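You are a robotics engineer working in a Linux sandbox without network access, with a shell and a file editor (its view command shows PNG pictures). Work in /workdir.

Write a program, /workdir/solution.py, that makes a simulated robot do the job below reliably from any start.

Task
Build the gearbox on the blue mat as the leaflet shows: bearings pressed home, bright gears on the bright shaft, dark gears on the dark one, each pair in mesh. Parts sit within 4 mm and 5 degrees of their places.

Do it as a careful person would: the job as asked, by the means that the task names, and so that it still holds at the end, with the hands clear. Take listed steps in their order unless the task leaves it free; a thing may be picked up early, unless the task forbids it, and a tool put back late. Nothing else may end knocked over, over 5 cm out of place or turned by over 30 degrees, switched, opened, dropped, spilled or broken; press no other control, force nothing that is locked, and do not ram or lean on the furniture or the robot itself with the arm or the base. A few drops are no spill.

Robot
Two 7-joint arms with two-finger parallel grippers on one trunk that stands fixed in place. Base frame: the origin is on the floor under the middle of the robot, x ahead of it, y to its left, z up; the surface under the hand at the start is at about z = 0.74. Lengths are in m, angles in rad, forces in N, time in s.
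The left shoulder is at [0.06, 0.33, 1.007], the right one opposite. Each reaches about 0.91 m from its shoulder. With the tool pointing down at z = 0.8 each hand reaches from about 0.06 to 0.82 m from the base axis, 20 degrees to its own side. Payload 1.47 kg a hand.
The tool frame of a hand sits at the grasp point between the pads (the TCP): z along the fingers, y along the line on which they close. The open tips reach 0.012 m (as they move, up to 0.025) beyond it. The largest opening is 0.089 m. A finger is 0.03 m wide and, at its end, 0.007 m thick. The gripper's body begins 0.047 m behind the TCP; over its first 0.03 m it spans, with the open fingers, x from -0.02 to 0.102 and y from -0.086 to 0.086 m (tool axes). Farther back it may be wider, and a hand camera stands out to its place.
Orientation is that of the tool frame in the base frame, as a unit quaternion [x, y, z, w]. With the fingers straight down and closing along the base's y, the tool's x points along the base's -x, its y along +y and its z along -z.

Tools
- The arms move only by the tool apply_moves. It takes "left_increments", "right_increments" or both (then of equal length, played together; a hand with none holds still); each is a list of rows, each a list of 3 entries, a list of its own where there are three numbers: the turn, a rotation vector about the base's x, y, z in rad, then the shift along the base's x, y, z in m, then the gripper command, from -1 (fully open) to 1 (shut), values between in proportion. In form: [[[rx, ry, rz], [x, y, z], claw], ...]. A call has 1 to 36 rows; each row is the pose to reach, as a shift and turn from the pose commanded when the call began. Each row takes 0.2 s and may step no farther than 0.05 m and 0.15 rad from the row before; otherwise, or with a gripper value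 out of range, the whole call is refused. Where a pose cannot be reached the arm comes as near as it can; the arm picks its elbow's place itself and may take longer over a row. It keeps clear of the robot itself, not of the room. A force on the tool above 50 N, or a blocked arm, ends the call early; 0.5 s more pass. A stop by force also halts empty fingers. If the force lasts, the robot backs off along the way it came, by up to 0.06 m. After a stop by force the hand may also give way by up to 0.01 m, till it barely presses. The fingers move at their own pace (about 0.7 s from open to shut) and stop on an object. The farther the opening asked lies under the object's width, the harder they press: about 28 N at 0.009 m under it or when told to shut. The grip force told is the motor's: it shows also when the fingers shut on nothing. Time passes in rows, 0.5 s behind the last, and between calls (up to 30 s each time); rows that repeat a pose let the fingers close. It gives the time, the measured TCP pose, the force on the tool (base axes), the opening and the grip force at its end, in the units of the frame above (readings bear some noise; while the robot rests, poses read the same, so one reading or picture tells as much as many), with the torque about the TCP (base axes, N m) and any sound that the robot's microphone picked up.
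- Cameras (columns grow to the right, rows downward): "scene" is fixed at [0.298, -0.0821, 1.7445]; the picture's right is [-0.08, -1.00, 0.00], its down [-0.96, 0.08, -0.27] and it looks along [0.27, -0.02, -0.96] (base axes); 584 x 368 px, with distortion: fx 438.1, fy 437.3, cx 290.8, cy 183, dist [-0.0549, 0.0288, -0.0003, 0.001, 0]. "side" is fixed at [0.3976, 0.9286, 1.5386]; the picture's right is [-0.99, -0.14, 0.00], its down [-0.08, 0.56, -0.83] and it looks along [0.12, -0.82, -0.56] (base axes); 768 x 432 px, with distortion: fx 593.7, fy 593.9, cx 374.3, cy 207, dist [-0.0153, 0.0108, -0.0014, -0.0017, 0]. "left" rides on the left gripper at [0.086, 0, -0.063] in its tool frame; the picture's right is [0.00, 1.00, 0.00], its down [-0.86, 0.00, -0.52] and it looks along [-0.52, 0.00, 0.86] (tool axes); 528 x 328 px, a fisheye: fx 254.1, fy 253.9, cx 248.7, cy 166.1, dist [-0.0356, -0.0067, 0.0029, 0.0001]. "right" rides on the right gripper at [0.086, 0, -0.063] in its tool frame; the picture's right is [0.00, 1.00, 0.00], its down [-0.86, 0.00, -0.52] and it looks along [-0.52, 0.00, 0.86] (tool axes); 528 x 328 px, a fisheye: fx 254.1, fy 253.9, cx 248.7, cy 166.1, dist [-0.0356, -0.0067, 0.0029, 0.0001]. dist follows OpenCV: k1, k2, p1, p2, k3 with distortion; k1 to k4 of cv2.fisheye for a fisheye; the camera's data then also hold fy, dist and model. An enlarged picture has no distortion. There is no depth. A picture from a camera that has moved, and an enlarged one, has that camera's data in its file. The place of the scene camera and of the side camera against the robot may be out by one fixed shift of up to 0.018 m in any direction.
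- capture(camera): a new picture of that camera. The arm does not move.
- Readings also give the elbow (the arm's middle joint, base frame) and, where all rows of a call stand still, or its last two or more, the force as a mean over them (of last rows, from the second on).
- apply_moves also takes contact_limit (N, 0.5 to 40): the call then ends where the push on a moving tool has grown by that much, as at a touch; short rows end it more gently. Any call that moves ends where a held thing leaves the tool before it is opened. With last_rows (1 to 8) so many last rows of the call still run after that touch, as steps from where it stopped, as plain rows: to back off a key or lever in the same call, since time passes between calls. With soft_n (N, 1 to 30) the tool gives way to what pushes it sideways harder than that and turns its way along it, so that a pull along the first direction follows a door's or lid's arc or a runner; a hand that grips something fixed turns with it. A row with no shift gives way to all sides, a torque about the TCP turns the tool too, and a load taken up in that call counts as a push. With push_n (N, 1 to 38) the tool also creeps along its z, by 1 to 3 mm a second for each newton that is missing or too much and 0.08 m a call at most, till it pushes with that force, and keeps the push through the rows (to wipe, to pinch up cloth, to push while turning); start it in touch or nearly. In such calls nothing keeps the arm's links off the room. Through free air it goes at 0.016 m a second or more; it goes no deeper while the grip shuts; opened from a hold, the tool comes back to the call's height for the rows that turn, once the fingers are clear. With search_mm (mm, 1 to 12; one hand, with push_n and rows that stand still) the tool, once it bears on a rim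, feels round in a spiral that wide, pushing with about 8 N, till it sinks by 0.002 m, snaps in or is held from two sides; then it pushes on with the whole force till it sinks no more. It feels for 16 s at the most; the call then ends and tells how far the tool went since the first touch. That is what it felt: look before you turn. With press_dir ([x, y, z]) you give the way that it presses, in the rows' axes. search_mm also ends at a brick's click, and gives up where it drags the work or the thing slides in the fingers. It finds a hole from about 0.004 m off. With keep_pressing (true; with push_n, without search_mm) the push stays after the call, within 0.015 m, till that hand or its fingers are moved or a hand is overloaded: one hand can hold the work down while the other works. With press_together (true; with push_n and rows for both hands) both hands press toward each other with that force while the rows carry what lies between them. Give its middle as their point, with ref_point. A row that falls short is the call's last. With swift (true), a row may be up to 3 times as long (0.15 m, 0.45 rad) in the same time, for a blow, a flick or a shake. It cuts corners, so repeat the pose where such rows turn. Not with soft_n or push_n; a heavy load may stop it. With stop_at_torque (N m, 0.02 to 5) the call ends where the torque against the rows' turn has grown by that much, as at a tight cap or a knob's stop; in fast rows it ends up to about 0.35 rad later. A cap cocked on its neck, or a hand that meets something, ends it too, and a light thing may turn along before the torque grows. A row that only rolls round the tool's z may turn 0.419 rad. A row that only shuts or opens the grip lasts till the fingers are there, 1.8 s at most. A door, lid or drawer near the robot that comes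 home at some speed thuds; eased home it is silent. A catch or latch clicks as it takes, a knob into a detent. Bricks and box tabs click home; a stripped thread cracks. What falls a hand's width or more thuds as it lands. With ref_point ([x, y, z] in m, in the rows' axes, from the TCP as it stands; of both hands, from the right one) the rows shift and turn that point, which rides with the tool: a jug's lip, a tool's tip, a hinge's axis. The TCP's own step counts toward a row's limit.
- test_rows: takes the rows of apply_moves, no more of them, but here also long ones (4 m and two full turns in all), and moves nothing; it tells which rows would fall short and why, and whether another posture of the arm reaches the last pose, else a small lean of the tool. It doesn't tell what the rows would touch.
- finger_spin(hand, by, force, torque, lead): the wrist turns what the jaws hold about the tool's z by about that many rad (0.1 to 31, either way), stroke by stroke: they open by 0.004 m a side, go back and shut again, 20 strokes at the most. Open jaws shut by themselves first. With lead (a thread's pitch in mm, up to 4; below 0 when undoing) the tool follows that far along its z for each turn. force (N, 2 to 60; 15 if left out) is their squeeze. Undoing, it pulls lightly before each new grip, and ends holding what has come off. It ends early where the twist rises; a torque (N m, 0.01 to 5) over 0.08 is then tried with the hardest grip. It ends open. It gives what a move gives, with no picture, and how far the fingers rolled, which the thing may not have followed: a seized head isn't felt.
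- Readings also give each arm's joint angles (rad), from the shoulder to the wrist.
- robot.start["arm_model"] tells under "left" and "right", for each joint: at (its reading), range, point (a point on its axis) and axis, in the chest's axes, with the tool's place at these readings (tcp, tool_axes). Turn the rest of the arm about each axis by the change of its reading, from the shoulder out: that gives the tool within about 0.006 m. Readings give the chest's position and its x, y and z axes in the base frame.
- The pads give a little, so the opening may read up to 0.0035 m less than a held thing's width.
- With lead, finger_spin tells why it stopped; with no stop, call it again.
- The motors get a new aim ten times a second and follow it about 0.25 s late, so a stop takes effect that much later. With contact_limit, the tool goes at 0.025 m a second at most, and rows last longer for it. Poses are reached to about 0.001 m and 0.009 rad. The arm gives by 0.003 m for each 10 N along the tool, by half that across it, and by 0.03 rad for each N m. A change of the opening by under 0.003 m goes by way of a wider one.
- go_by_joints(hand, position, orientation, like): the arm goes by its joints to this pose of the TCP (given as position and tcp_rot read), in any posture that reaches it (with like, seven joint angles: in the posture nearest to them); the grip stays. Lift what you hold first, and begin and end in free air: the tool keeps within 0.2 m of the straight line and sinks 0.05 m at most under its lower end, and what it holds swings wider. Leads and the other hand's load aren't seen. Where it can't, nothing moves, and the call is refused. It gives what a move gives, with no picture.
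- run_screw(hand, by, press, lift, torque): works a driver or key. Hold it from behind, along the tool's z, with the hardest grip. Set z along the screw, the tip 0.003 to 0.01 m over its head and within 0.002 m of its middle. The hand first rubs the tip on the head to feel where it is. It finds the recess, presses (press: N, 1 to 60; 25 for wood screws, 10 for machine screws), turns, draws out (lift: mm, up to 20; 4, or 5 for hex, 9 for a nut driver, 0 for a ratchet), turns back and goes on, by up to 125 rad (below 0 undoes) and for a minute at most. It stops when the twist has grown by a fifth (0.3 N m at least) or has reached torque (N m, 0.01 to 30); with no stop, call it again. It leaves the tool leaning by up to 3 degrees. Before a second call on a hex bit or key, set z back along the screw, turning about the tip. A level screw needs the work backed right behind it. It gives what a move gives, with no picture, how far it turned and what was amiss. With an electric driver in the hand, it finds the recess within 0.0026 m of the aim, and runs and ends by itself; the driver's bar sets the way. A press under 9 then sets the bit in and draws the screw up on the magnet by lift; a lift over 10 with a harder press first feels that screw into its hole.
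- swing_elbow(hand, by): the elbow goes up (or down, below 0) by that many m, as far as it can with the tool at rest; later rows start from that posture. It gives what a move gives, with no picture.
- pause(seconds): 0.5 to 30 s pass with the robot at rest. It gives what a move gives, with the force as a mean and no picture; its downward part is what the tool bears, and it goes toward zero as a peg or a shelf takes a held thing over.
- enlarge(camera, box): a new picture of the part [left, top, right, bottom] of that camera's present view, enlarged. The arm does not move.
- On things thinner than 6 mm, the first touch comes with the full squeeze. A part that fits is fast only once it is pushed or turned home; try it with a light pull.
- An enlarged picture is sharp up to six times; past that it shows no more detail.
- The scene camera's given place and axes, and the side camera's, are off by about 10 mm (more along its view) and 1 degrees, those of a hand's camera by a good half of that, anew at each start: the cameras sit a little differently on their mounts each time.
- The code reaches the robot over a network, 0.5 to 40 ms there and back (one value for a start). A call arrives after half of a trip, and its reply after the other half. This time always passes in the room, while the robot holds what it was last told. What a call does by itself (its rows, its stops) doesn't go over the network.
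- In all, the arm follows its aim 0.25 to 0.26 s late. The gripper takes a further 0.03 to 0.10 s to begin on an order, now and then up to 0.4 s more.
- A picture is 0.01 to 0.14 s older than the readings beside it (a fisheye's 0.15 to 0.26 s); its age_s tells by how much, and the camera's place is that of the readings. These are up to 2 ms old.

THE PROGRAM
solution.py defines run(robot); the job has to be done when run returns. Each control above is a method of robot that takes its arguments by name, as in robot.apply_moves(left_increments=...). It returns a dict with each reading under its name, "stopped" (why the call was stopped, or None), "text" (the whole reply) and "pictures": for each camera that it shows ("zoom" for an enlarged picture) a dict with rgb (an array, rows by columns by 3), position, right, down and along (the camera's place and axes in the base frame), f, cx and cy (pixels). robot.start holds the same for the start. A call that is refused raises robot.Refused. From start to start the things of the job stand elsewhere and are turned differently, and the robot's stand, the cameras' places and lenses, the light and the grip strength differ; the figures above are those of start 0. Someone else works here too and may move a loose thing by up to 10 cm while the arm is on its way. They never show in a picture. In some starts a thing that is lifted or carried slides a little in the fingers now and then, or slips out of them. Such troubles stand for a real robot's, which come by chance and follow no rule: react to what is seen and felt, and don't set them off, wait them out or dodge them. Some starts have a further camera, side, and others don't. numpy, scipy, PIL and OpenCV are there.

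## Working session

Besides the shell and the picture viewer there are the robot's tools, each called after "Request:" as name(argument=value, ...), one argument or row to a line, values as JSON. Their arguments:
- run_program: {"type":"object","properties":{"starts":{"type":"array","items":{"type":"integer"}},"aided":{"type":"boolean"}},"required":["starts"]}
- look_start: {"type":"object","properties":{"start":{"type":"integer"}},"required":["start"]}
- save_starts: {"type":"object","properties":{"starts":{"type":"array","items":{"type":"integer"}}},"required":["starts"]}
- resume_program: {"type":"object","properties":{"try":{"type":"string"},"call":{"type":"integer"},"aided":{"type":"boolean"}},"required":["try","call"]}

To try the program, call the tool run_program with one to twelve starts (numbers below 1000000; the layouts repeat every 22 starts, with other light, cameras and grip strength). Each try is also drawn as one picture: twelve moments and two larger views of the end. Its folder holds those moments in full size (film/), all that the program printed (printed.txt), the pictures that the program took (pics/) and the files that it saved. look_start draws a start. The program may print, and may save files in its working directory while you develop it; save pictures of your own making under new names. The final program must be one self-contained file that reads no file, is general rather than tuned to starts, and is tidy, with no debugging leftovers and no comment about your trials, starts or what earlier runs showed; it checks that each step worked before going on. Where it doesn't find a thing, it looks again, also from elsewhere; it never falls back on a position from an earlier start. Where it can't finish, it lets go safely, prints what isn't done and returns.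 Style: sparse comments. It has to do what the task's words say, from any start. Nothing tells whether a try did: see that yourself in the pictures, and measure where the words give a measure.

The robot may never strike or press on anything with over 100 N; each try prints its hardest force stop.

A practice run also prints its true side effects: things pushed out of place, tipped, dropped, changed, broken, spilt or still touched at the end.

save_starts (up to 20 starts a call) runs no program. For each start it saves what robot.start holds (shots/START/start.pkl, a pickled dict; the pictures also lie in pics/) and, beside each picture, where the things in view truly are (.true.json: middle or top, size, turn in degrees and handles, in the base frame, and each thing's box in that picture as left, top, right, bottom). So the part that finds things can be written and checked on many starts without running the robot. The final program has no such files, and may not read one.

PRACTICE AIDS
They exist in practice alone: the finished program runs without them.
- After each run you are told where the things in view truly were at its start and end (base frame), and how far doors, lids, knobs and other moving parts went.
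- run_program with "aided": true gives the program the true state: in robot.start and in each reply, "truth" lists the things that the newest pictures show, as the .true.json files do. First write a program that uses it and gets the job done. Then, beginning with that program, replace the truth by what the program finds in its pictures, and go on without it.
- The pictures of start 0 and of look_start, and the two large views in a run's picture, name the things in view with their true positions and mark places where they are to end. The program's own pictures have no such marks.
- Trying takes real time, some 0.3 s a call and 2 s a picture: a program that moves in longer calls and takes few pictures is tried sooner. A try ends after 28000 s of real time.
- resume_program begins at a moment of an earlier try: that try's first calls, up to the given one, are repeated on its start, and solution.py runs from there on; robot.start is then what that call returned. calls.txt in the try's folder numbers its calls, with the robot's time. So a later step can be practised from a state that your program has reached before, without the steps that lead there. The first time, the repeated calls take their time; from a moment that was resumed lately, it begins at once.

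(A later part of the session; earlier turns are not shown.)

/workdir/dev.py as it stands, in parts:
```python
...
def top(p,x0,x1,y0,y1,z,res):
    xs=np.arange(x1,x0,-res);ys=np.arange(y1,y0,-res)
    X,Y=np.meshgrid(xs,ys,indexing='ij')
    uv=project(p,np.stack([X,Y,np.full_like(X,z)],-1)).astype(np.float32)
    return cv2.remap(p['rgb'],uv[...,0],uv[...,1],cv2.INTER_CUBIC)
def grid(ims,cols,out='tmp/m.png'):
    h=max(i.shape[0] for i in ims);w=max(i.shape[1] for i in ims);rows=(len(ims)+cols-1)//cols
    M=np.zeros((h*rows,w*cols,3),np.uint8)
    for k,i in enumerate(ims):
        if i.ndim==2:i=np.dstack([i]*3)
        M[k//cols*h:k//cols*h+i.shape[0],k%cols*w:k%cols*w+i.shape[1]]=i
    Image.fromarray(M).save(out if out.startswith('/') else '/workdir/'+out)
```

View /workdir/tmp/m.png

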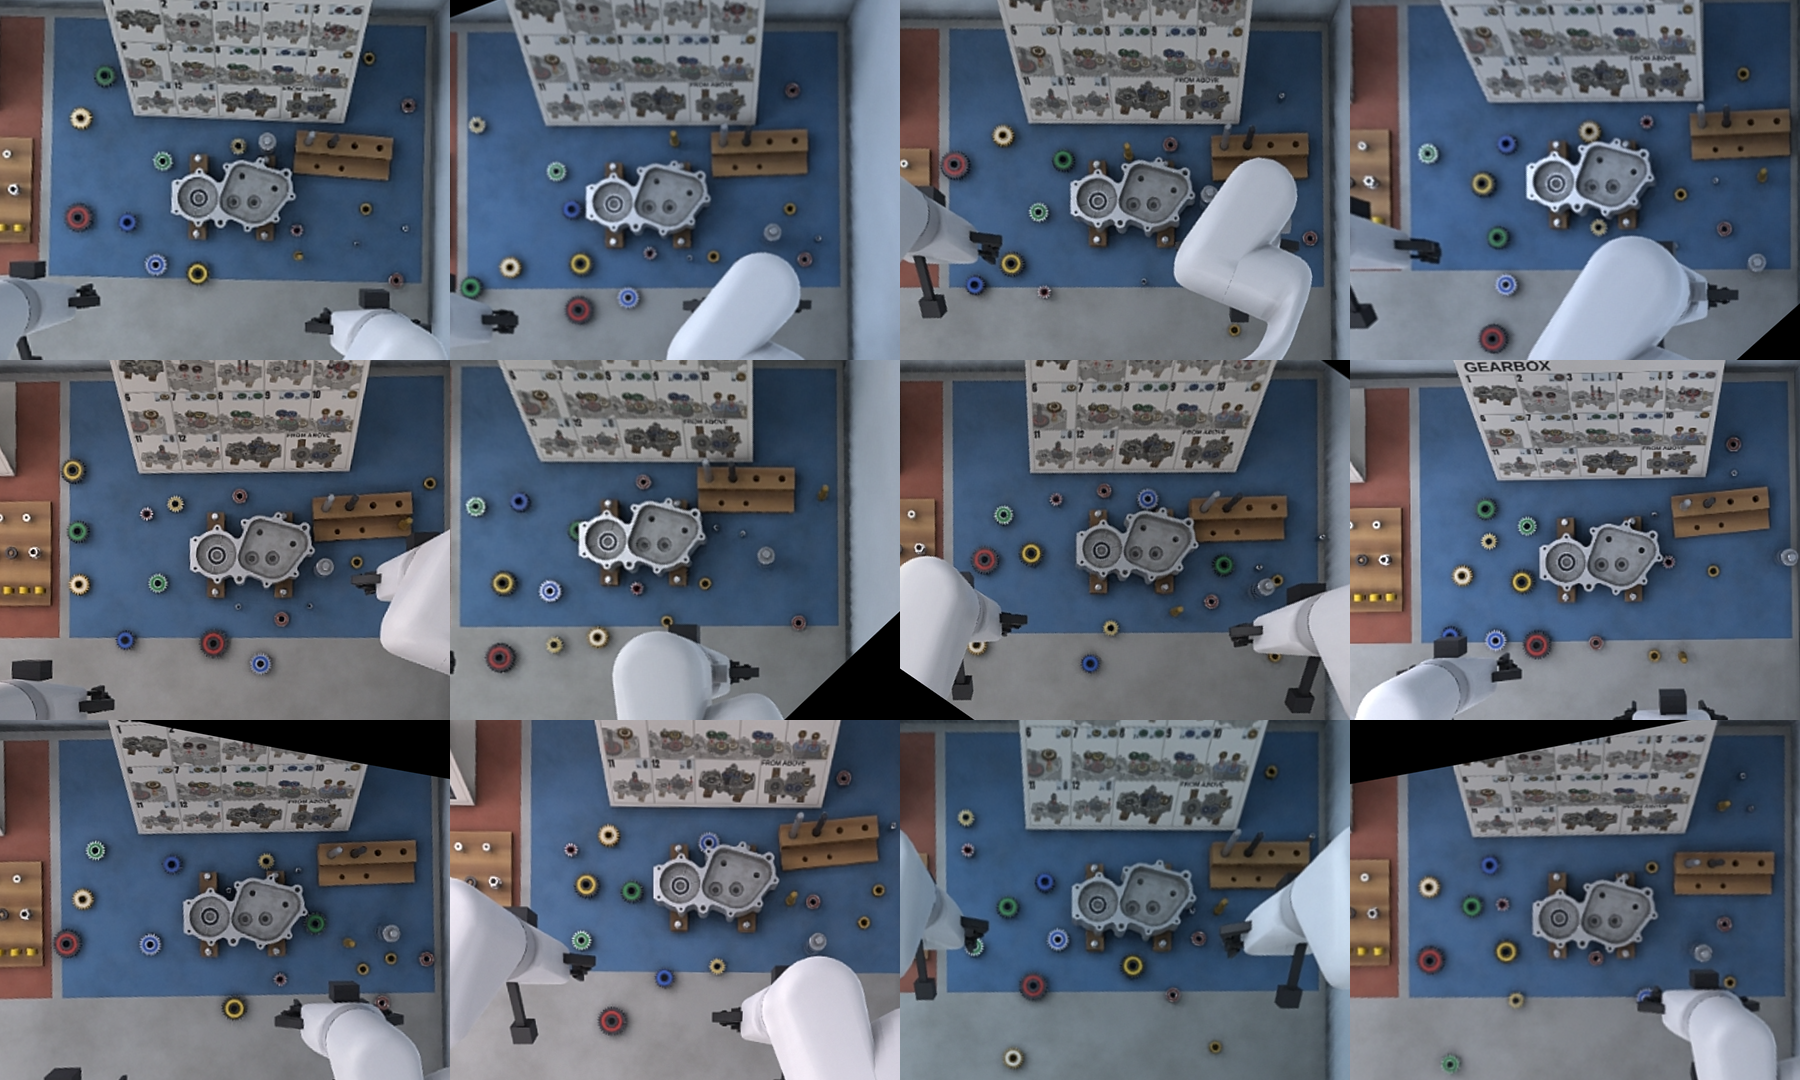

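```bash
cd /workdir; cat > lib0.py <<'EOF'
import numpy as np, pickle, time, math
from PIL import Image
from scipy.spatial.transform import Rotation as Rot
DOWN=np.diag([-1.,1.,-1.])
def rv(v): return Rot.from_rotvec(v).as_matrix()
def rz(a): return rv([0,0,a])
def orient(yaw,tilt=(0,0)): return rv([tilt[0],tilt[1],0])@rz(yaw)@DOWN
def project(p,P):
    P=np.asarray(P,float); d=P-np.array(p['position'])
    x=d@np.array(p['right']);y=d@np.array(p['down']);z=d@np.array(p['along'])
    fy=p.get('fy',p['f']); m=p.get('model')
    if m=='fisheye':
        r=np.hypot(x,y)+1e-12; t=np.arctan2(r,z); k=p['dist']
        td=t*(1+k[0]*t**2+k[1]*t**4+k[2]*t**6+k[3]*t**8); a=x/r*td;b=y/r*td
    else:
        a=x/z;b=y/z
        if m=='radial':
            k1,k2,p1,p2,k3=p['dist']; r2=a*a+b*b; s=1+k1*r2+k2*r2**2+k3*r2**3
            a,b=a*s+2*p1*a*b+p2*(r2+2*a*a), b*s+p1*(r2+2*b*b)+2*p2*a*b
    return np.stack([p['f']*a+p['cx'],fy*b+p['cy']],-1)
CAMP=np.array([0.086,0,-0.063]); CAMR=np.array([[0,1,0],[-0.8566,0,-0.516],[-0.516,0,0.8566]])
class B:
    def __init__(s,robot):
        s.r=robot; s.last=robot.start; s.g={'left':-1,'right':-1}; s.log=[]; s.yaw={}; s.tilt={h:np.zeros(2) for h in s.g}
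        for h in s.g:
            R=s.pose(h)[1]@DOWN; s.yaw[h]=(math.atan2(R[1,0],R[0,0])+0.3)%(2*np.pi)-0.3
        s.cams=dict(robot.start.get('pictures',{}))
    def pose(s,h):
        return np.array(s.last[h+'_position']), Rot.from_quat(s.last[h+'_tcp_rot']).as_matrix()
    def show(s,h,tag):
        L=s.last
        print(tag,h,'t',L['time'],'pos',L[h+'_position'],'F',L[h+'_ft_force'],'T',L[h+'_torque'],'w',L[h+'_grip_width'],L[h+'_grasp_force'],'j7',L[h+'_joint angles'][6],L['stopped'],[l for l in L['text'].split('\n') if not l.startswith(('time','left','right','chest'))])
    def raw(s,h,rows,tag='raw',**kw):
        s.last=s.r.apply_moves(**{h+'_increments':rows},**kw); s.g[h]=rows[-1][2]; s.show(h,tag); return s.last
    def move(s,h,p=None,yaw=None,tilt=None,g=None,step=0.04,hold=0,**kw):
        p0,R0=s.pose(h)
        y0=s.yaw[h];t0=s.tilt[h]
        y1=y0 if yaw is None else yaw; t1=t0 if tilt is None else np.array(tilt,float)
        p1=p0 if p is None else np.array(p,float)
        if abs(y1-y0)>2.9:
            s.move(h,(p0+p1)/2,(y0+y1)/2,(t0+t1)/2,g,step); return s.move(h,p1,y1,t1,g,step,hold,**kw)
        if g is not None: s.g[h]=g
        n=max(1,math.ceil(np.linalg.norm(p1-p0)/step),math.ceil((abs(y1-y0)+np.linalg.norm(t1-t0))/0.13))
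        rows=[]
        for i in range(1,n+1):
            a=i/n
            w=Rot.from_matrix(orient(y0+a*(y1-y0),t0+a*(t1-t0))@R0.T).as_rotvec() if (yaw is not None or tilt is not None) else np.zeros(3)
            rows.append([list(w),list((p1-p0)*a),s.g[h]])
        rows+=[rows[-1]]*hold
        s.last=s.r.apply_moves(**{h+'_increments':rows},**kw)
        s.yaw[h]=y1;s.tilt[h]=t1
        p2,R2=s.pose(h)
        s.show(h,'move err %s %s'%(np.round((p2-p1)*1000,1),np.round(Rot.from_matrix(R2@orient(y1,t1).T).as_rotvec(),3)))
        return s.last
    def snap(s,cam,box=None,tag=''):
        r=s.r.capture(camera=cam) if box is None else s.r.enlarge(camera=cam,box=[float(x) for x in box])
        p=dict(r['pictures'][cam if box is None else 'zoom'])
        e={'tag':tag,'cam':cam,'box':box,'pic':p,'pose':{h:s.pose(h) for h in ('left','right')},'w':{h:s.last[h+'_grip_width'] for h in ('left','right')},'truth':r.get('truth')}
        s.log.append(e)
        print('snap',len(s.log)-1,tag,cam,box,p['f'],p['cx'],p['cy'])
        return p
    def look(s,cam,P,rad,tag=''):
        c=dict(s.cams[cam])
        if cam in s.g:
            p,R=s.pose(cam); c['position']=p+R@CAMP; c['right'],c['down'],c['along']=CAMR@R.T
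        u=project(c,P); k=c['f']*rad/np.linalg.norm(np.array(P)-c['position'])
        H,W=c['rgb'].shape[:2]
        box=np.round([max(0,u[0]-k),max(0,u[1]-k),min(W,u[0]+k),min(H,u[1]+k)])
        try: return s.snap(cam,box,tag)
        except s.r.Refused as e: print('refused',box,e)
    def view(s,h,P,yaw,dist,ang,**kw):
        d=rz(yaw)@np.array([np.sin(ang),0,-np.cos(ang)])
        s.move(h,np.array(P)-d*dist-orient(yaw)@CAMP,yaw,(0,0),hold=2,**kw)
    def save(s): pickle.dump(s.log,open('log.pkl','wb'))
EOF
cat > e2.py <<'EOF'
def run(robot):
    b=B(robot)
    T={t['name']:np.array(t['centre']) for t in robot.start['truth']}
    b.move('left',[0.30,0.45,1.05])
    C=np.array([0.63,-0.12,0.79])
    for yaw,dist,ang in ((0.3,0.19,0.4),(1.57,0.19,0.35),(3.14,0.21,0.3),(4.7,0.19,0.35),(5.5,0.2,0.6),(3.8,0.25,0.2),(2.2,0.17,0.6)):
        b.view('right',C,yaw,dist,ang)
        b.look('right',C+[0,-0.035,0],0.07,'case')
        b.look('right',C+[0,0.05,0],0.07,'case')
        b.look('right',[0.61,-0.14,0.77],0.04,'seat')
    for name in ('bright red-ringed gear','hollow dowel','shift drum','dark blue-ringed gear','long bright shaft'):
        P=T[name]; tall=P[2]>0.77
        for yaw,dist,ang in ((1.57,0.17+0.05*tall,0.25),(4.7 if P[1]<-0.3 else 0.8,0.2+0.08*tall,0.75)):
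            b.view('right',P,yaw,dist,ang)
            b.look('right',P,0.05 if tall else 0.025,name)
    b.move('right',[0.45,0.0,0.95],0.3)
    for g in (-1,0,1):
        b.move('right',g=g,hold=5)
        b.look('side',[0.45,0,1.0],0.1,'grip')
    b.move('right',[0.45,0.0,0.95],1.57+0.14)
    for g in (1,0.5,0,-1):
        b.move('right',g=g,hold=5)
        b.look('side',[0.45,0,1.0],0.1,'grip')
        b.snap('right',[130,170,370,328],'fing')
    b.save()
EOF
cat lib0.py e2.py > solution.py
```

```text
(no output)
```

Request:
run_program(
  starts=[0],
  aided=true,
)

```text
start 0: the program ran to its end; ended at 79 s after 71 calls; force stops 0; side effects: none; picture: runs/005_start0/film.png
truly, at the start (base frame, m): long bright shaft middle [0.724, -0.315, 0.796], turned -92.0 degrees; dark shaft middle [0.722, -0.361, 0.791], turned -92.0 degrees; short yellow-plated spindle middle [0.824, -0.385, 0.771], turned -159.0 degrees; shift drum middle [0.421, -0.263, 0.782], turned 140.0 degrees; bronze thrust collar middle [0.656, -0.006, 0.744], turned 32.0 degrees; bronze thrust collar middle [0.435, -0.187, 0.744], turned -73.0 degrees; hollow dowel middle [0.505, -0.277, 0.75], turned 101.0 degrees; bright red-ringed gear middle [0.511, -0.155, 0.746], turned 157.0 degrees; dark red-ringed gear middle [0.576, 0.212, 0.746], turned 47.0 degrees; bright yellow-ringed gear middle [0.444, 0.063, 0.746], turned 79.0 degrees; dark yellow-ringed gear middle [0.765, 0.156, 0.746], turned 63.0 degrees; bright green-ringed gear middle [0.552, 0.11, 0.746], turned 88.0 degrees; dark green-ringed gear middle [0.722, 0.039, 0.746], turned -107.0 degrees; bright blue-ringed gear middle [0.483, 0.196, 0.746], turned 162.0 degrees; dark blue-ringed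 gear middle [0.571, 0.016, 0.746], turned -3.0 degrees; white-ringed kick pinion middle [0.356, -0.061, 0.746], turned 1.0 degrees
truly, at the end (base frame, m): long bright shaft middle [0.724, -0.315, 0.796], turned -92.0 degrees; dark shaft middle [0.722, -0.361, 0.791], turned -92.0 degrees; short yellow-plated spindle middle [0.824, -0.385, 0.771], turned -159.0 degrees; shift drum middle [0.421, -0.263, 0.782], turned 140.0 degrees; bronze thrust collar middle [0.656, -0.006, 0.744], turned 32.0 degrees; bronze thrust collar middle [0.435, -0.187, 0.744], turned -73.0 degrees; hollow dowel middle [0.505, -0.277, 0.75], turned 101.0 degrees; bright red-ringed gear middle [0.511, -0.155, 0.746], turned 157.0 degrees; dark red-ringed gear middle [0.576, 0.212, 0.746], turned 47.0 degrees; bright yellow-ringed gear middle [0.444, 0.063, 0.746], turned 79.0 degrees; dark yellow-ringed gear middle [0.765, 0.156, 0.746], turned 63.0 degrees; bright green-ringed gear middle [0.552, 0.11, 0.746], turned 88.0 degrees; dark green-ringed gear middle [0.722, 0.039, 0.746], turned -107.0 degrees; bright blue-ringed gear middle [0.483, 0.196, 0.746], turned 162.0 degrees; dark blue-ringed gear middle [0.571, 0.016, 0.746], turned -3.0 degrees; white-ringed kick pinion middle [0.356, -0.061, 0.746], turned 1.0 degrees
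6, 0.1, -0.3] T [-0.01, 0.01, 0.0] w 0.0887 0.0 j7 -0.161 None []
move err [0.5 0.4 0.2] [-0.001  0.004 -0.005] right t 54.0 pos [0.7258, -0.2097, 0.9381] F [-1.3, 0.2, 0.5] T [-0.01, 0.0, 0.03] w 0.0887 0.0 j7 -1.58 None []
snap 30 long bright shaft right [204. 173. 295. 264.] 1365.9 259.1 -37.5
move err [0.  0.  0.9] [ 0.001  0.004 -0.003] right t 58.1 pos [0.5879, -0.1048, 0.945] F [-0.3, 0.6, 0.2] T [-0.03, 0.01, 0.01] w 0.0887 0.1 j7 0.627 None []
move err [ 0.  -0.6  0.2] [0.002 0.    0.001] right t 62.0 pos [0.45, -0.0006, 0.9502] F [-0.1, 0.3, 0.1] T [0.01, -0.03, 0.02] w 0.0887 0.0 j7 2.885 None []
move err [-0.5  0.2 -0.4] [0.002 0.    0.005] right t 63.8 pos [0.4495, -0.0004, 0.9498] F [0.2, -0.2, -0.5] T [0.0, -0.03, -0.01] w 0.0887 0.0 j7 2.882 None []
snap 31 grip side [364. 109. 474. 219.] 2347.5 206.8 387.5
move err [0. 0. 0.] [0.002 0.    0.005] right t 66.0 pos [0.4495, -0.0004, 0.9498] F [-0.8, 0.8, -0.1] T [0.0, 0.0, 0.0] w 0.0442 0.1 j7 2.882 None []
snap 32 grip side [364. 109. 474. 219.] 2347.5 206.8 387.5
move err [0. 0. 0.] [0.002 0.    0.005] right t 68.1 pos [0.4495, -0.0004, 0.9498] F [0.1, -0.2, 0.2] T [-0.02, 0.04, 0.01] w 0.0 21.1 j7 2.882 None []
snap 33 grip side [364. 109. 474. 219.] 2347.5 206.8 387.5
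move err [-0.1  0.3  0.1] [-0.006  0.002  0.001] right t 70.9 pos [0.4499, 0.0003, 0.9501] F [0.6, 0.4, -0.2] T [-0.04, -0.02, 0.01] w 0.0 20.9 j7 1.597 None []
move err [ 0.1 -0.2  0. ] [-0.006  0.002 -0.002] right t 72.6 pos [0.45, 0.0001, 0.9501] F [0.0, -1.0, 0.4] T [-0.02, 0.01, 0.01] w 0.0 20.8 j7 1.599 None []
snap 34 grip side [364. 109. 474. 219.] 2347.5 206.8 387.5
snap 35 fing right [130, 170, 370, 328] 418.7 260.3 81.7
move err [0. 0. 0.] [-0.006  0.002 -0.002] right t 74.8 pos [0.45, 0.0001, 0.9501] F [-0.9, -1.1, -0.2] T [-0.08, 0.0, -0.02] w 0.022 0.1 j7 1.599 None []
snap 36 grip side [364. 109. 474. 219.] 2347.5 206.8 387.5
snap 37 fing right [130, 170, 370, 328] 418.7 260.3 81.7
move err [0. 0. 0.] [-0.006  0.002 -0.002] right t 77.0 pos [0.45, 0.0001, 0.9501] F [0.9, 0.0, 0.2] T [0.01, -0.02, 0.0] w 0.0449 0.0 j7 1.599 None []
snap 38 grip side [364. 109. 474. 219.] 2347.5 206.8 387.5
snap 39 fing right [130, 170, 370, 328] 418.7 260.3 81.7
move err [0. 0. 0.] [-0.006  0.002 -0.002] right t 79.2 pos [0.45, 0.0001, 0.9501] F [0.6, 0.3, -0.2] T [-0.06, 0.0, -0.03] w 0.0888 0.2 j7 1.599 None []
snap 40 grip side [364. 109. 474. 219.] 2347.5 206.8 387.5
snap 41 fing right [130, 170, 370, 328] 418.7 260.3 81.7
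```

```bash
cd /workdir; grep -o "move err [^r]*" runs/005_start0/printed.txt | head -18 | tr '\n' ';'; grep refused runs/005_start0/printed.txt; python3 - <<'EOF'
from dev import *
L=pickle.load(open('runs/005_start0/log.pkl','rb'))
print([(i,e['tag'],e['pic']['f']) for i,e in enumerate(L)][:31])
grid([L[i]['pic']['rgb'] for i in range(21,30)],3)
ims=[L[i]['pic']['rgb'][:,150:620] for i in (31,33,34,36,38,40)]
grid([np.clip((i/255.)**0.6*255,0,255).astype(np.uint8) for i in ims],3,'tmp/m2.png')
EOF
```

```text
move err [ 0.8 -0.4  0. ] [0. 0. 0.] left t 3.1 pos [0.3008, 0.4496, 1.05] F [0.6, -0.3, 1.0] T [-0.01, -0.03, -0.02] w 0.0888 0.0 j7 -2.836 None [];move err [-0.1  0.5 -0.2] [-0.001  0.004 -0.005] ;move err [ 0.1 -0.6 -0.1] [ 0.001 -0.001  0.002] ;move err [0.1 0.1 0.5] [-0.002  0.002  0.004] ;move err [0.5 0.8 0. ] [ 0.     0.006 -0.002] ;move err [-0.4 -0.6 -0.6] [ 0.003 -0.003 -0.001] ;move err [ 0.6  0.3 -0.6] [ 0.001 -0.004 -0.   ] ;move err [0.  0.3 0.7] [0.003 0.005 0.004] ;move err [-1.1 -0.4 -0. ] [-0.001 -0.004 -0.001] ;move err [-0.2  0.3  0.4] [-0.002 -0.001  0.001] ;move err [ 0.5 -0.4 -0.4] [ 0.003  0.003 -0.006] ;move err [ 0.3 -0.1  0.4] [-0.001  0.002  0.006] ;move err [-1.3 -0.3  0.7] [-0.001 -0.001  0.001] ;move err [ 0.4  0.3 -0.5] [ 0.002 -0.004 -0.003] ;move err [0.5 0.4 0.1] [-0.003  0.006  0.001] ;move err [ 0.2 -0.4 -0.4] [-0.002 -0.005 -0.003] ;move err [ 0.1  0.4 -0.5] [-0.003  0.     0.004] ;move err [ 0.  -0.8 -0.3] [-0.002  0.     0.005] ;[(0, 'case', 556.4), (1, 'case', 619.8), (2, 'seat', 1150.5), (3, 'case', 528.1), (4, 'case', 725.7), (5, 'seat', 1130.7), (6, 'case', 639.1), (7, 'case', 620.9), (8, 'seat', 1442.0), (9, 'case', 701.0), (10, 'case', 521.9), (11, 'seat', 1341.7), (12, 'case', 694.5), (13, 'case', 563.7), (14, 'seat',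 1364.0), (15, 'case', 817.3), (16, 'case', 716.8), (17, 'seat', 1672.0), (18, 'case', 463.7), (19, 'case', 588.7), (20, 'seat', 1151.8), (21, 'bright red-ringed gear', 1609.2), (22, 'bright red-ringed gear', 1969.7), (23, 'hollow dowel', 1585.9), (24, 'hollow dowel', 1969.7), (25, 'shift drum', 1004.9), (26, 'shift drum', 1365.9), (27, 'dark blue-ringed gear', 1606.6), (28, 'dark blue-ringed gear', 1965.7), (29, 'long bright shaft', 994.8), (30, 'long bright shaft', 1365.9)]
```

View /workdir/tmp/m.png

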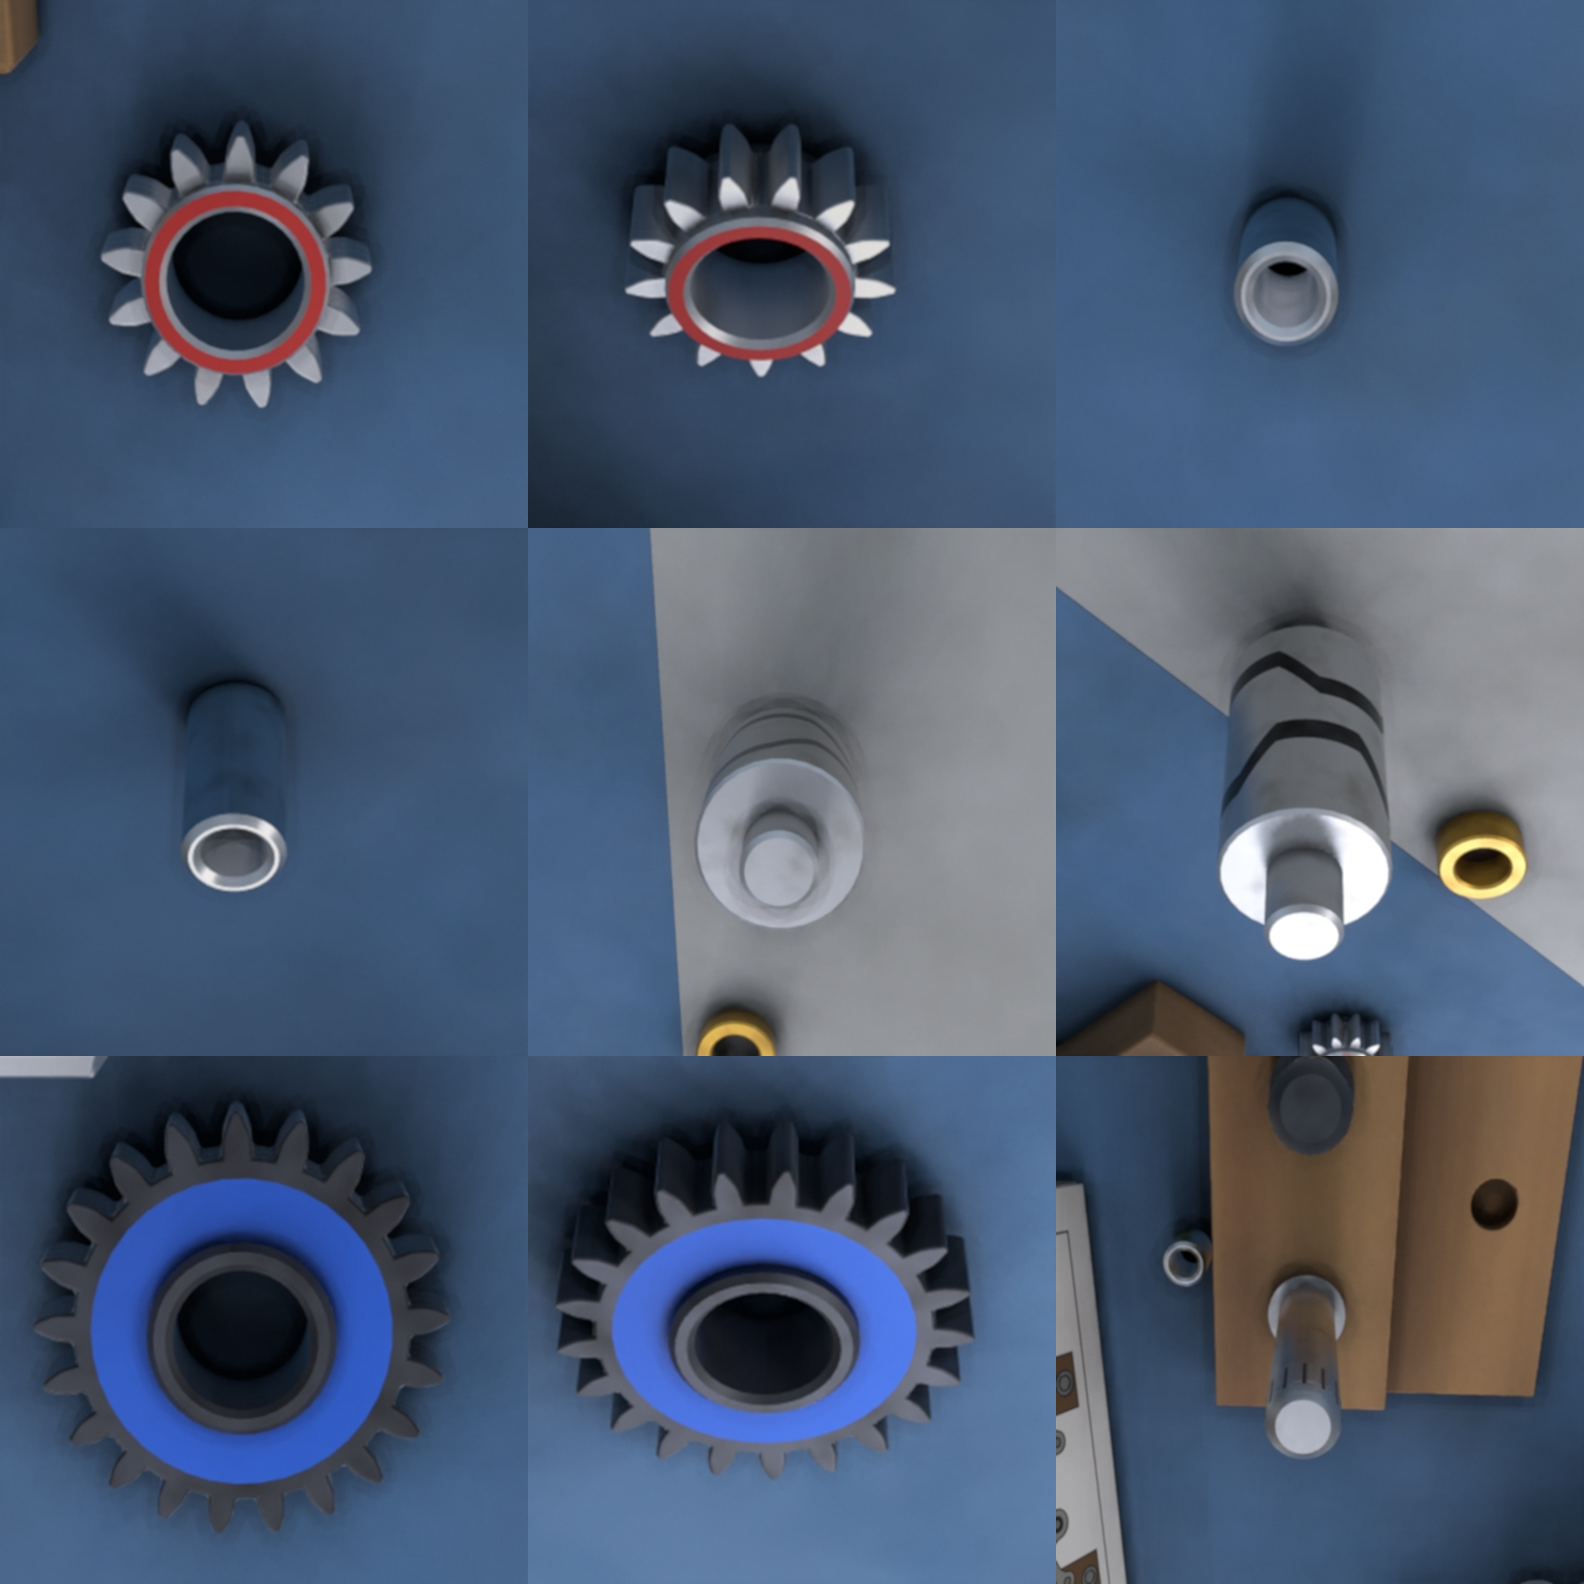

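View /workdir/tmp/m2.png

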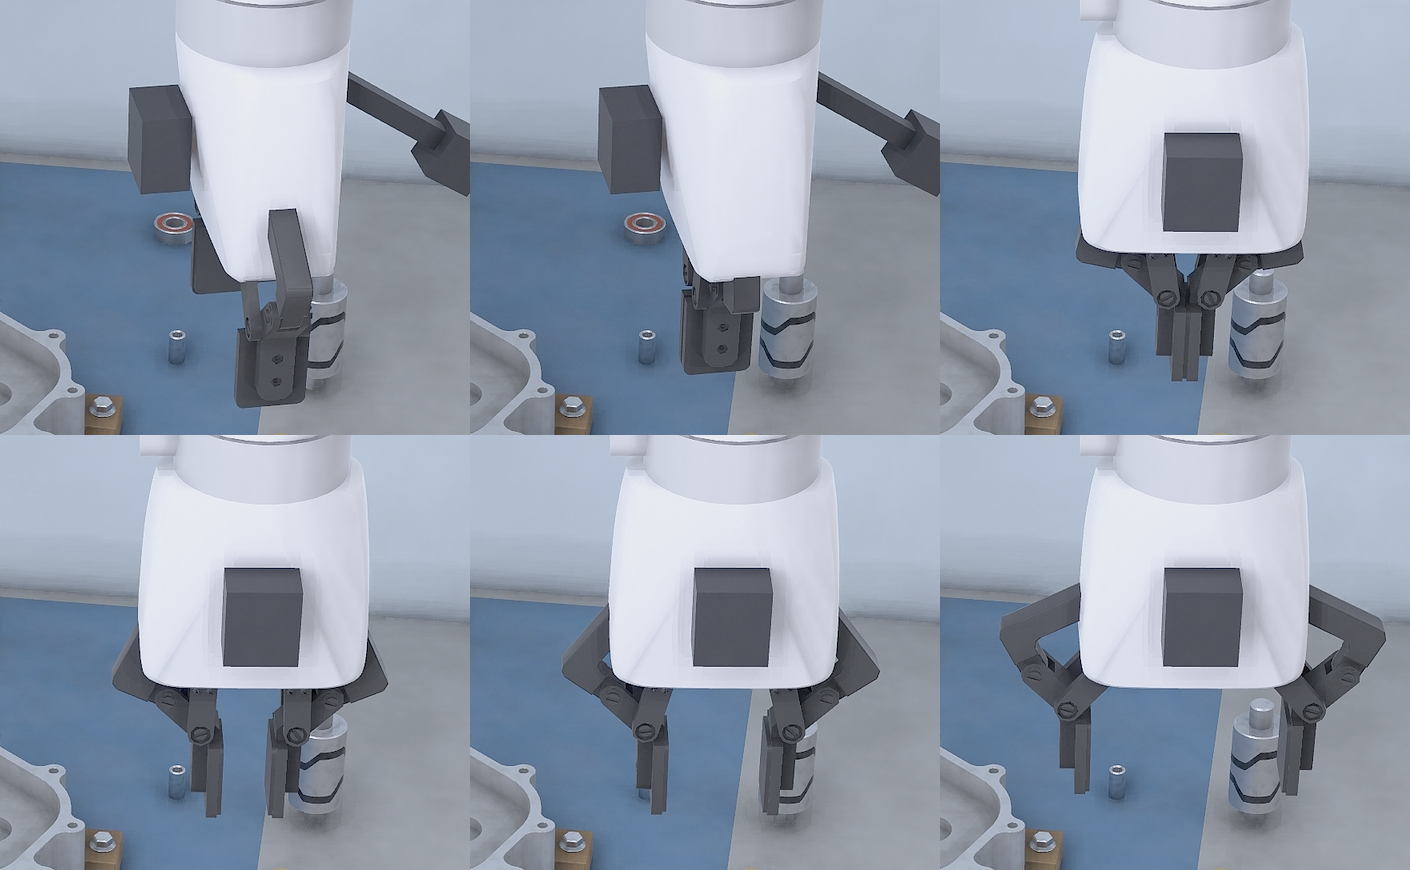

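```bash
cd /workdir; python3 - <<'EOF'
from dev import *
L=pickle.load(open('runs/005_start0/log.pkl','rb'))
# rim height by agreement between opposite views
def T(i,z,res=0.0005): return top(L[i]['pic'],0.53,0.73,-0.25,0.01,z,res)
ims=[]
for i in (0,6,15):
    a=T(i,0.79,0.0003);b=T(i+1,0.79,0.0003)
    m=(a.sum(2)>0)[...,None]
    ims.append(np.where(m,a,b))
for im in ims:
    for x in np.arange(0.54,0.73,0.02):
        for y in np.arange(-0.24,0.01,0.02):
            cv2.circle(im,(int(round((0.01-y)/0.0003)),int(round((0.73-x)/0.0003))),1,(255,255,0),-1)
grid(ims[1:],2)
EOF
```

```text
(no output)
```

View /workdir/tmp/m.png

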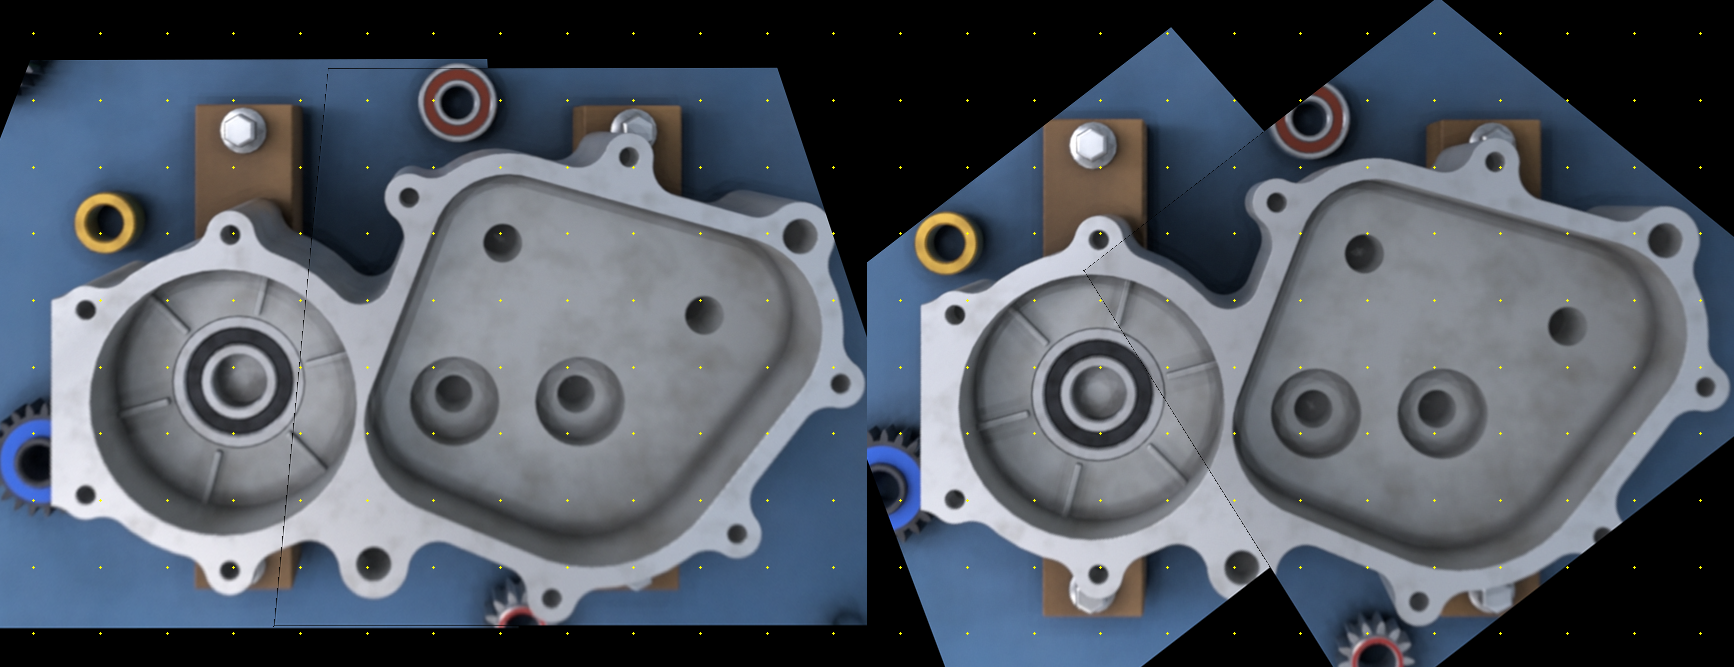

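```bash
cd /workdir; cat > ba.py <<'EOF'
from dev import *
from scipy.optimize import least_squares
from scipy.spatial.transform import Rotation as Rot
from scipy import ndimage as ndi
L=pickle.load(open('runs/005_start0/log.pkl','rb'))[:21]
px=[(86,310),(86,495),(230,234),(229,570),(408,197),(628,157),(840,383),(737,533),(551,598),(373,564),(800,236)]
H=np.array([[0.73-v*0.0003,0.01-u*0.0003,0.7935,0.003] for u,v in px]); H[9:,3]=0.005
def fix(p,he,dc=(0,0)):
    q=dict(p); A=np.array([p['right'],p['down'],p['along']])
    q['position']=p['position']+A.T@he[:3]
    q['right'],q['down'],q['along']=Rot.from_rotvec(he[3:6]).as_matrix().T@A
    q['cx']=p['cx']+dc[0];q['cy']=p['cy']+dc[1]
    return q
ang=np.linspace(0,2*np.pi,40,endpoint=False); U=np.stack([np.cos(ang),np.sin(ang),0*ang],1)
def edges(p,gray,c,r,search,pol):
    a=project(p,c+r*U); b=project(p,c+(r+0.0005)*U); 
    t=np.roll(a,-1,0)-np.roll(a,1,0); n=np.stack([t[:,1],-t[:,0]],1); n/=np.linalg.norm(n,axis=1)[:,None]; n*=np.sign((n*(b-a)).sum(1))[:,None]
    s=np.arange(-search,search+0.01,0.25)
    xy=a[:,None]+s[None,:,None]*n[:,None]
    v=ndi.map_coordinates(gray,[xy[...,1],xy[...,0]],order=3,prefilter=False)
    g=ndi.gaussian_filter1d(v,3,axis=1,order=1,mode='nearest')*4
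    g=g*pol if pol else abs(g)
    k=g.argmax(1); ok=(k>0)&(k<len(s)-1)&(g.max(1)>3)&(a.min(1)>8)&(a.max(1)<520)
    k=np.clip(k,1,len(s)-2); i=np.arange(len(a)); d=0.5*(g[i,k-1]-g[i,k+1])/(g[i,k-1]-2*g[i,k]+g[i,k+1]-1e-9)
    return a+(s[k]+0.25*d)[:,None]*n,n,ok
G=[cv2.cvtColor(e['pic']['rgb'],cv2.COLOR_RGB2GRAY).astype(float) for e in L]
# per view shift
sh=[]
for e,g in zip(L,G):
    p=e['pic']; best=None
    for dx in np.arange(-0.01,0.01,0.0005):
        for dy in np.arange(-0.01,0.01,0.0005):
            c=H[:,:3]+[dx,dy,0]
            a=project(p,c[:,None]+U[None,::4]*H[:,3,None,None]*0.6);b=project(p,c[:,None]+U[None,::4]*(H[:,3,None,None]+0.0013))
            ok=(b.min((1,2))>0)&(b.max((1,2))<527)
            sc=(ndi.map_coordinates(g,[b[ok][...,1],b[ok][...,0]],order=1).min(1)-ndi.map_coordinates(g,[a[ok][...,1],a[ok][...,0]],order=1).mean(1)).clip(0).sum()
            if best is None or sc>best[0]: best=(sc,dx,dy)
    sh.append(np.array([best[1],best[2],0]))
he=np.zeros(6); dc=np.zeros(2); V=np.zeros((len(L),6))
def run(H,he,dc,first,search,views=False):
    obs=[]
    for i,(e,g) in enumerate(zip(L,G)):
        if first and e['tag']=='seat': continue
        p=fix(e['pic'],he,dc)
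        for j,h in enumerate(H):
            q,n,ok=edges(p,g,h[:3]+(sh[i] if first else 0),h[3],search*p['f']/600,1)
            if ok.sum()>20: obs.append((i,j,q[ok],n[ok],U[ok]))
    def res(x,split=False):
        Hh=x[8:8+H.size].reshape(-1,4); ps=[fix(e['pic'],x[:6],x[6:8]) for e in L]
        r=[((project(ps[i],Hh[j,:3]+Hh[j,3]*u)-q)*n).sum(1) for i,j,q,n,u in obs]
        return r if split else np.concatenate(r)
    s=least_squares(res,np.r_[he,dc,H.ravel()],loss='cauchy',f_scale=0.4,x_scale=np.r_[[0.001]*6,1,1,[0.001]*H.size],max_nfev=25)
    print('med',np.median(abs(s.fun)),len(obs),'he',np.round(s.x[:8],4))
    return s.x[8:].reshape(-1,4),s.x[:6],s.x[6:8],obs,res(s.x,True)
H,he,dc,obs,r=run(H,he,dc,True,5)
H,he,dc,obs,r=run(H,he,dc,False,2.5)
print(np.round(H*1000,2))
F=np.array([[0.61,-0.126,0.775,0.0135],[0.61,-0.165,0.775,0.0135],[0.66,-0.141,0.775,0.0055],[0.637,-0.205,0.775,0.0055]])
pickle.dump((H,he,dc),open('tmp/ba.pkl','wb'))
for i in range(len(L)):
    o=[(k,ob) for k,ob in enumerate(obs) if ob[0]==i]
    if not o: continue
    n=np.concatenate([ob[3] for k,ob in o]); rr=np.concatenate([r[k] for k,ob in o]); m=abs(rr)<1.5
    print(i,len(o),np.round(np.linalg.lstsq(n[m],rr[m],rcond=None)[0]/L[i]['pic']['f']*200,3),end='; ')
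ims=[]
for z in (0.770,0.774,0.778):
    a=[top(fix(L[i]['pic'],he,dc),0.58,0.68,-0.23,-0.10,z,0.00025).astype(float) for i in (0,3,6,9)]
    ims.append(np.mean(a,0).astype(np.uint8))
grid(ims,3)
EOF
time python3 ba.py
```

```text
med 0.2898600592167949 80 he [ 0.0021 -0.0015  0.0029 -0.0061  0.005  -0.0037  0.436  -0.1326]
med 0.1999998187134887 87 he [ 0.0022 -0.0036  0.0062 -0.0065  0.0043 -0.0041  0.1877 -0.0203]
[[ 636.35  -21.24  788.65    2.86]
 [ 582.33  -21.42  788.75    2.87]
 [ 658.53  -63.21  788.54    2.84]
 [ 560.38  -63.5   788.68    2.82]
 [ 669.75 -115.26  788.43    2.84]
 [ 682.01 -179.43  788.33    2.85]
 [ 616.03 -242.01  788.25    2.83]
 [ 571.78 -211.95  788.43    2.84]
 [ 552.51 -157.8   788.43    2.83]
 [ 562.48 -105.6   788.57    5.03]
 [ 659.18 -229.92  788.15    5.08]]
0 7 [ 0.116 -0.105]; 1 6 [-0.137 -0.182]; 3 7 [ 0.    -0.051]; 4 6 [0.015 0.018]; 6 7 [-0.058  0.094]; 7 6 [0.003 0.188]; 9 5 [0.061 0.019]; 10 7 [-0.008  0.01 ]; 12 5 [0.002 0.026]; 13 5 [0.013 0.021]; 15 5 [-0.008 -0.015]; 16 6 [ 0.009 -0.071]; 18 9 [-0.034 -0.01 ]; 19 6 [-0.107 -0.045]; 
real	0m11.263s
user	0m12.869s
sys	0m0.479s
```

View /workdir/tmp/m.png

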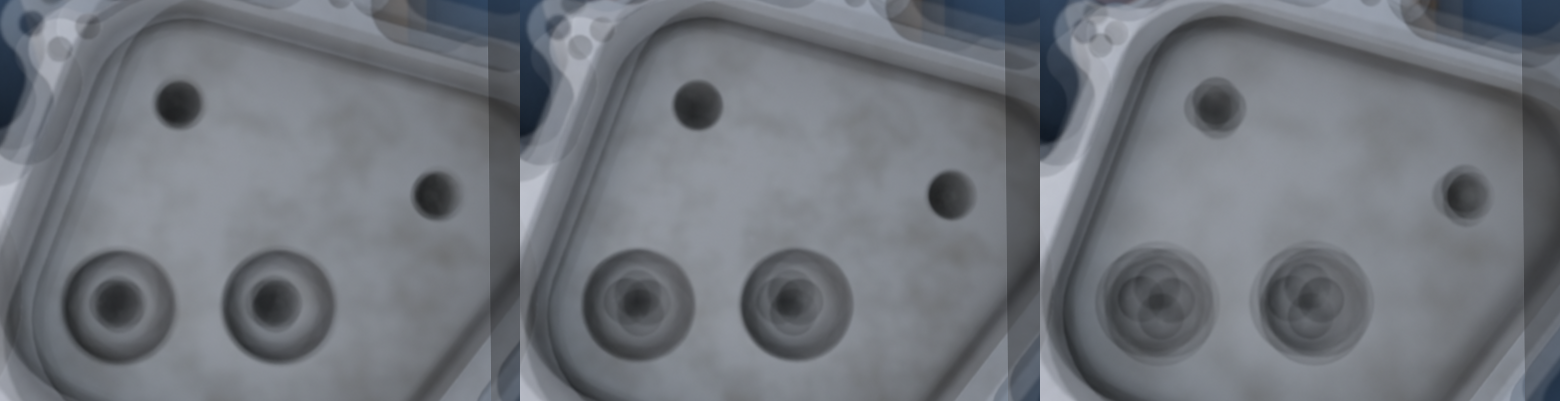

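```bash
cd /workdir; cat > ba2.py <<'EOF'
exec(open('ba.py').read().split('# per view shift')[0])
exec('def run'+open('ba.py').read().split('def run')[1].split('H,he,dc,obs,r=run')[0])
H,he,dc=pickle.load(open('tmp/ba.pkl','rb'))
def w(u,v,z,r): return [0.68-v*0.00025,-0.10-u*0.00025,z,r]
H=np.vstack([H,[w(118,304,0.7725,0.014),w(277,305,0.7725,0.014),w(178,105,0.7725,0.006),w(433,195,0.7725,0.006),w(117,303,0.768,0.006),w(276,304,0.768,0.006)]])
for s in (4,2.5): H,he,dc,obs,r=run(H,he,dc,False,s)
print(np.round(H*1000,2)[9:])
o=H[11,:2]; e=H[12,:2]-o; print('cd',np.linalg.norm(e), 'ang',np.degrees(np.arctan2(e[1],e[0])))
e=H[1,:2]-H[0,:2]; print('ang01',np.degrees(np.arctan2(e[1],e[0]))); e=H[3,:2]-H[2,:2]; print('ang23',np.degrees(np.arctan2(e[1],e[0])))
pickle.dump((H,he,dc),open('tmp/ba2.pkl','wb'))
L=pickle.load(open('runs/005_start0/log.pkl','rb'))
G=[cv2.cvtColor(e['pic']['rgb'],cv2.COLOR_RGB2GRAY).astype(float) for e in L]
def fitc(idx,c,r,pol,chan=None):
    x=np.r_[c,r]
    for search in (25,8,4):
        obs=[]
        for i in idx:
            p=fix(L[i]['pic'],he,dc); g=G[i] if chan is None else L[i]['pic']['rgb'].astype(float)@chan
            q,n,ok=edges(p,g,x[:3],x[3],search,pol); obs.append((p,q[ok],n[ok],U[ok]))
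        x=least_squares(lambda x:np.concatenate([((project(p,x[:3]+x[3]*u)-q)*n).sum(1) for p,q,n,u in obs]),x,loss='cauchy',x_scale=1e-3).x
    return np.round(x*1000,2)
print('red',fitc([21,22],[0.511,-0.155,0.746],0.0088,-1,[1,-0.5,-0.5]))
print('blue',fitc([27,28],[0.571,0.016,0.745],0.015,-1,[-0.5,-0.5,1]))
print('dowel',fitc([23,24],[0.505,-0.277,0.755],0.0048,-1))
EOF
time python3 ba2.py
```

```text
med 0.22224832802176706 180 he [ 0.0022 -0.0025  0.0041 -0.0065  0.0038 -0.0039 -0.3086 -0.5125]
med 0.216743543541739 180 he [ 0.0022 -0.0024  0.004  -0.0064  0.0038 -0.0039 -0.2905 -0.5276]
[[ 562.49 -105.59  791.18    5.03]
 [ 659.14 -229.89  790.76    5.08]
 [ 603.64 -129.58  775.11   14.15]
 [ 603.76 -169.32  775.1    14.16]
 [ 653.78 -144.48  775.15    6.12]
 [ 631.27 -208.4   775.12    6.07]
 [ 603.63 -129.58  769.21    6.11]
 [ 603.74 -169.3   769.18    6.12]]
cd 0.03973144976489777 ang -89.82439179181416
ang01 -179.8417526010413
ang23 -179.84354811499693
red [ 510.85 -154.69  748.78    8.82]
blue [570.39  16.95 746.81  14.81]
dowel [ 504.82 -277.01  757.4     4.72]
real	0m9.754s
user	0m13.579s
sys	0m0.368s
```

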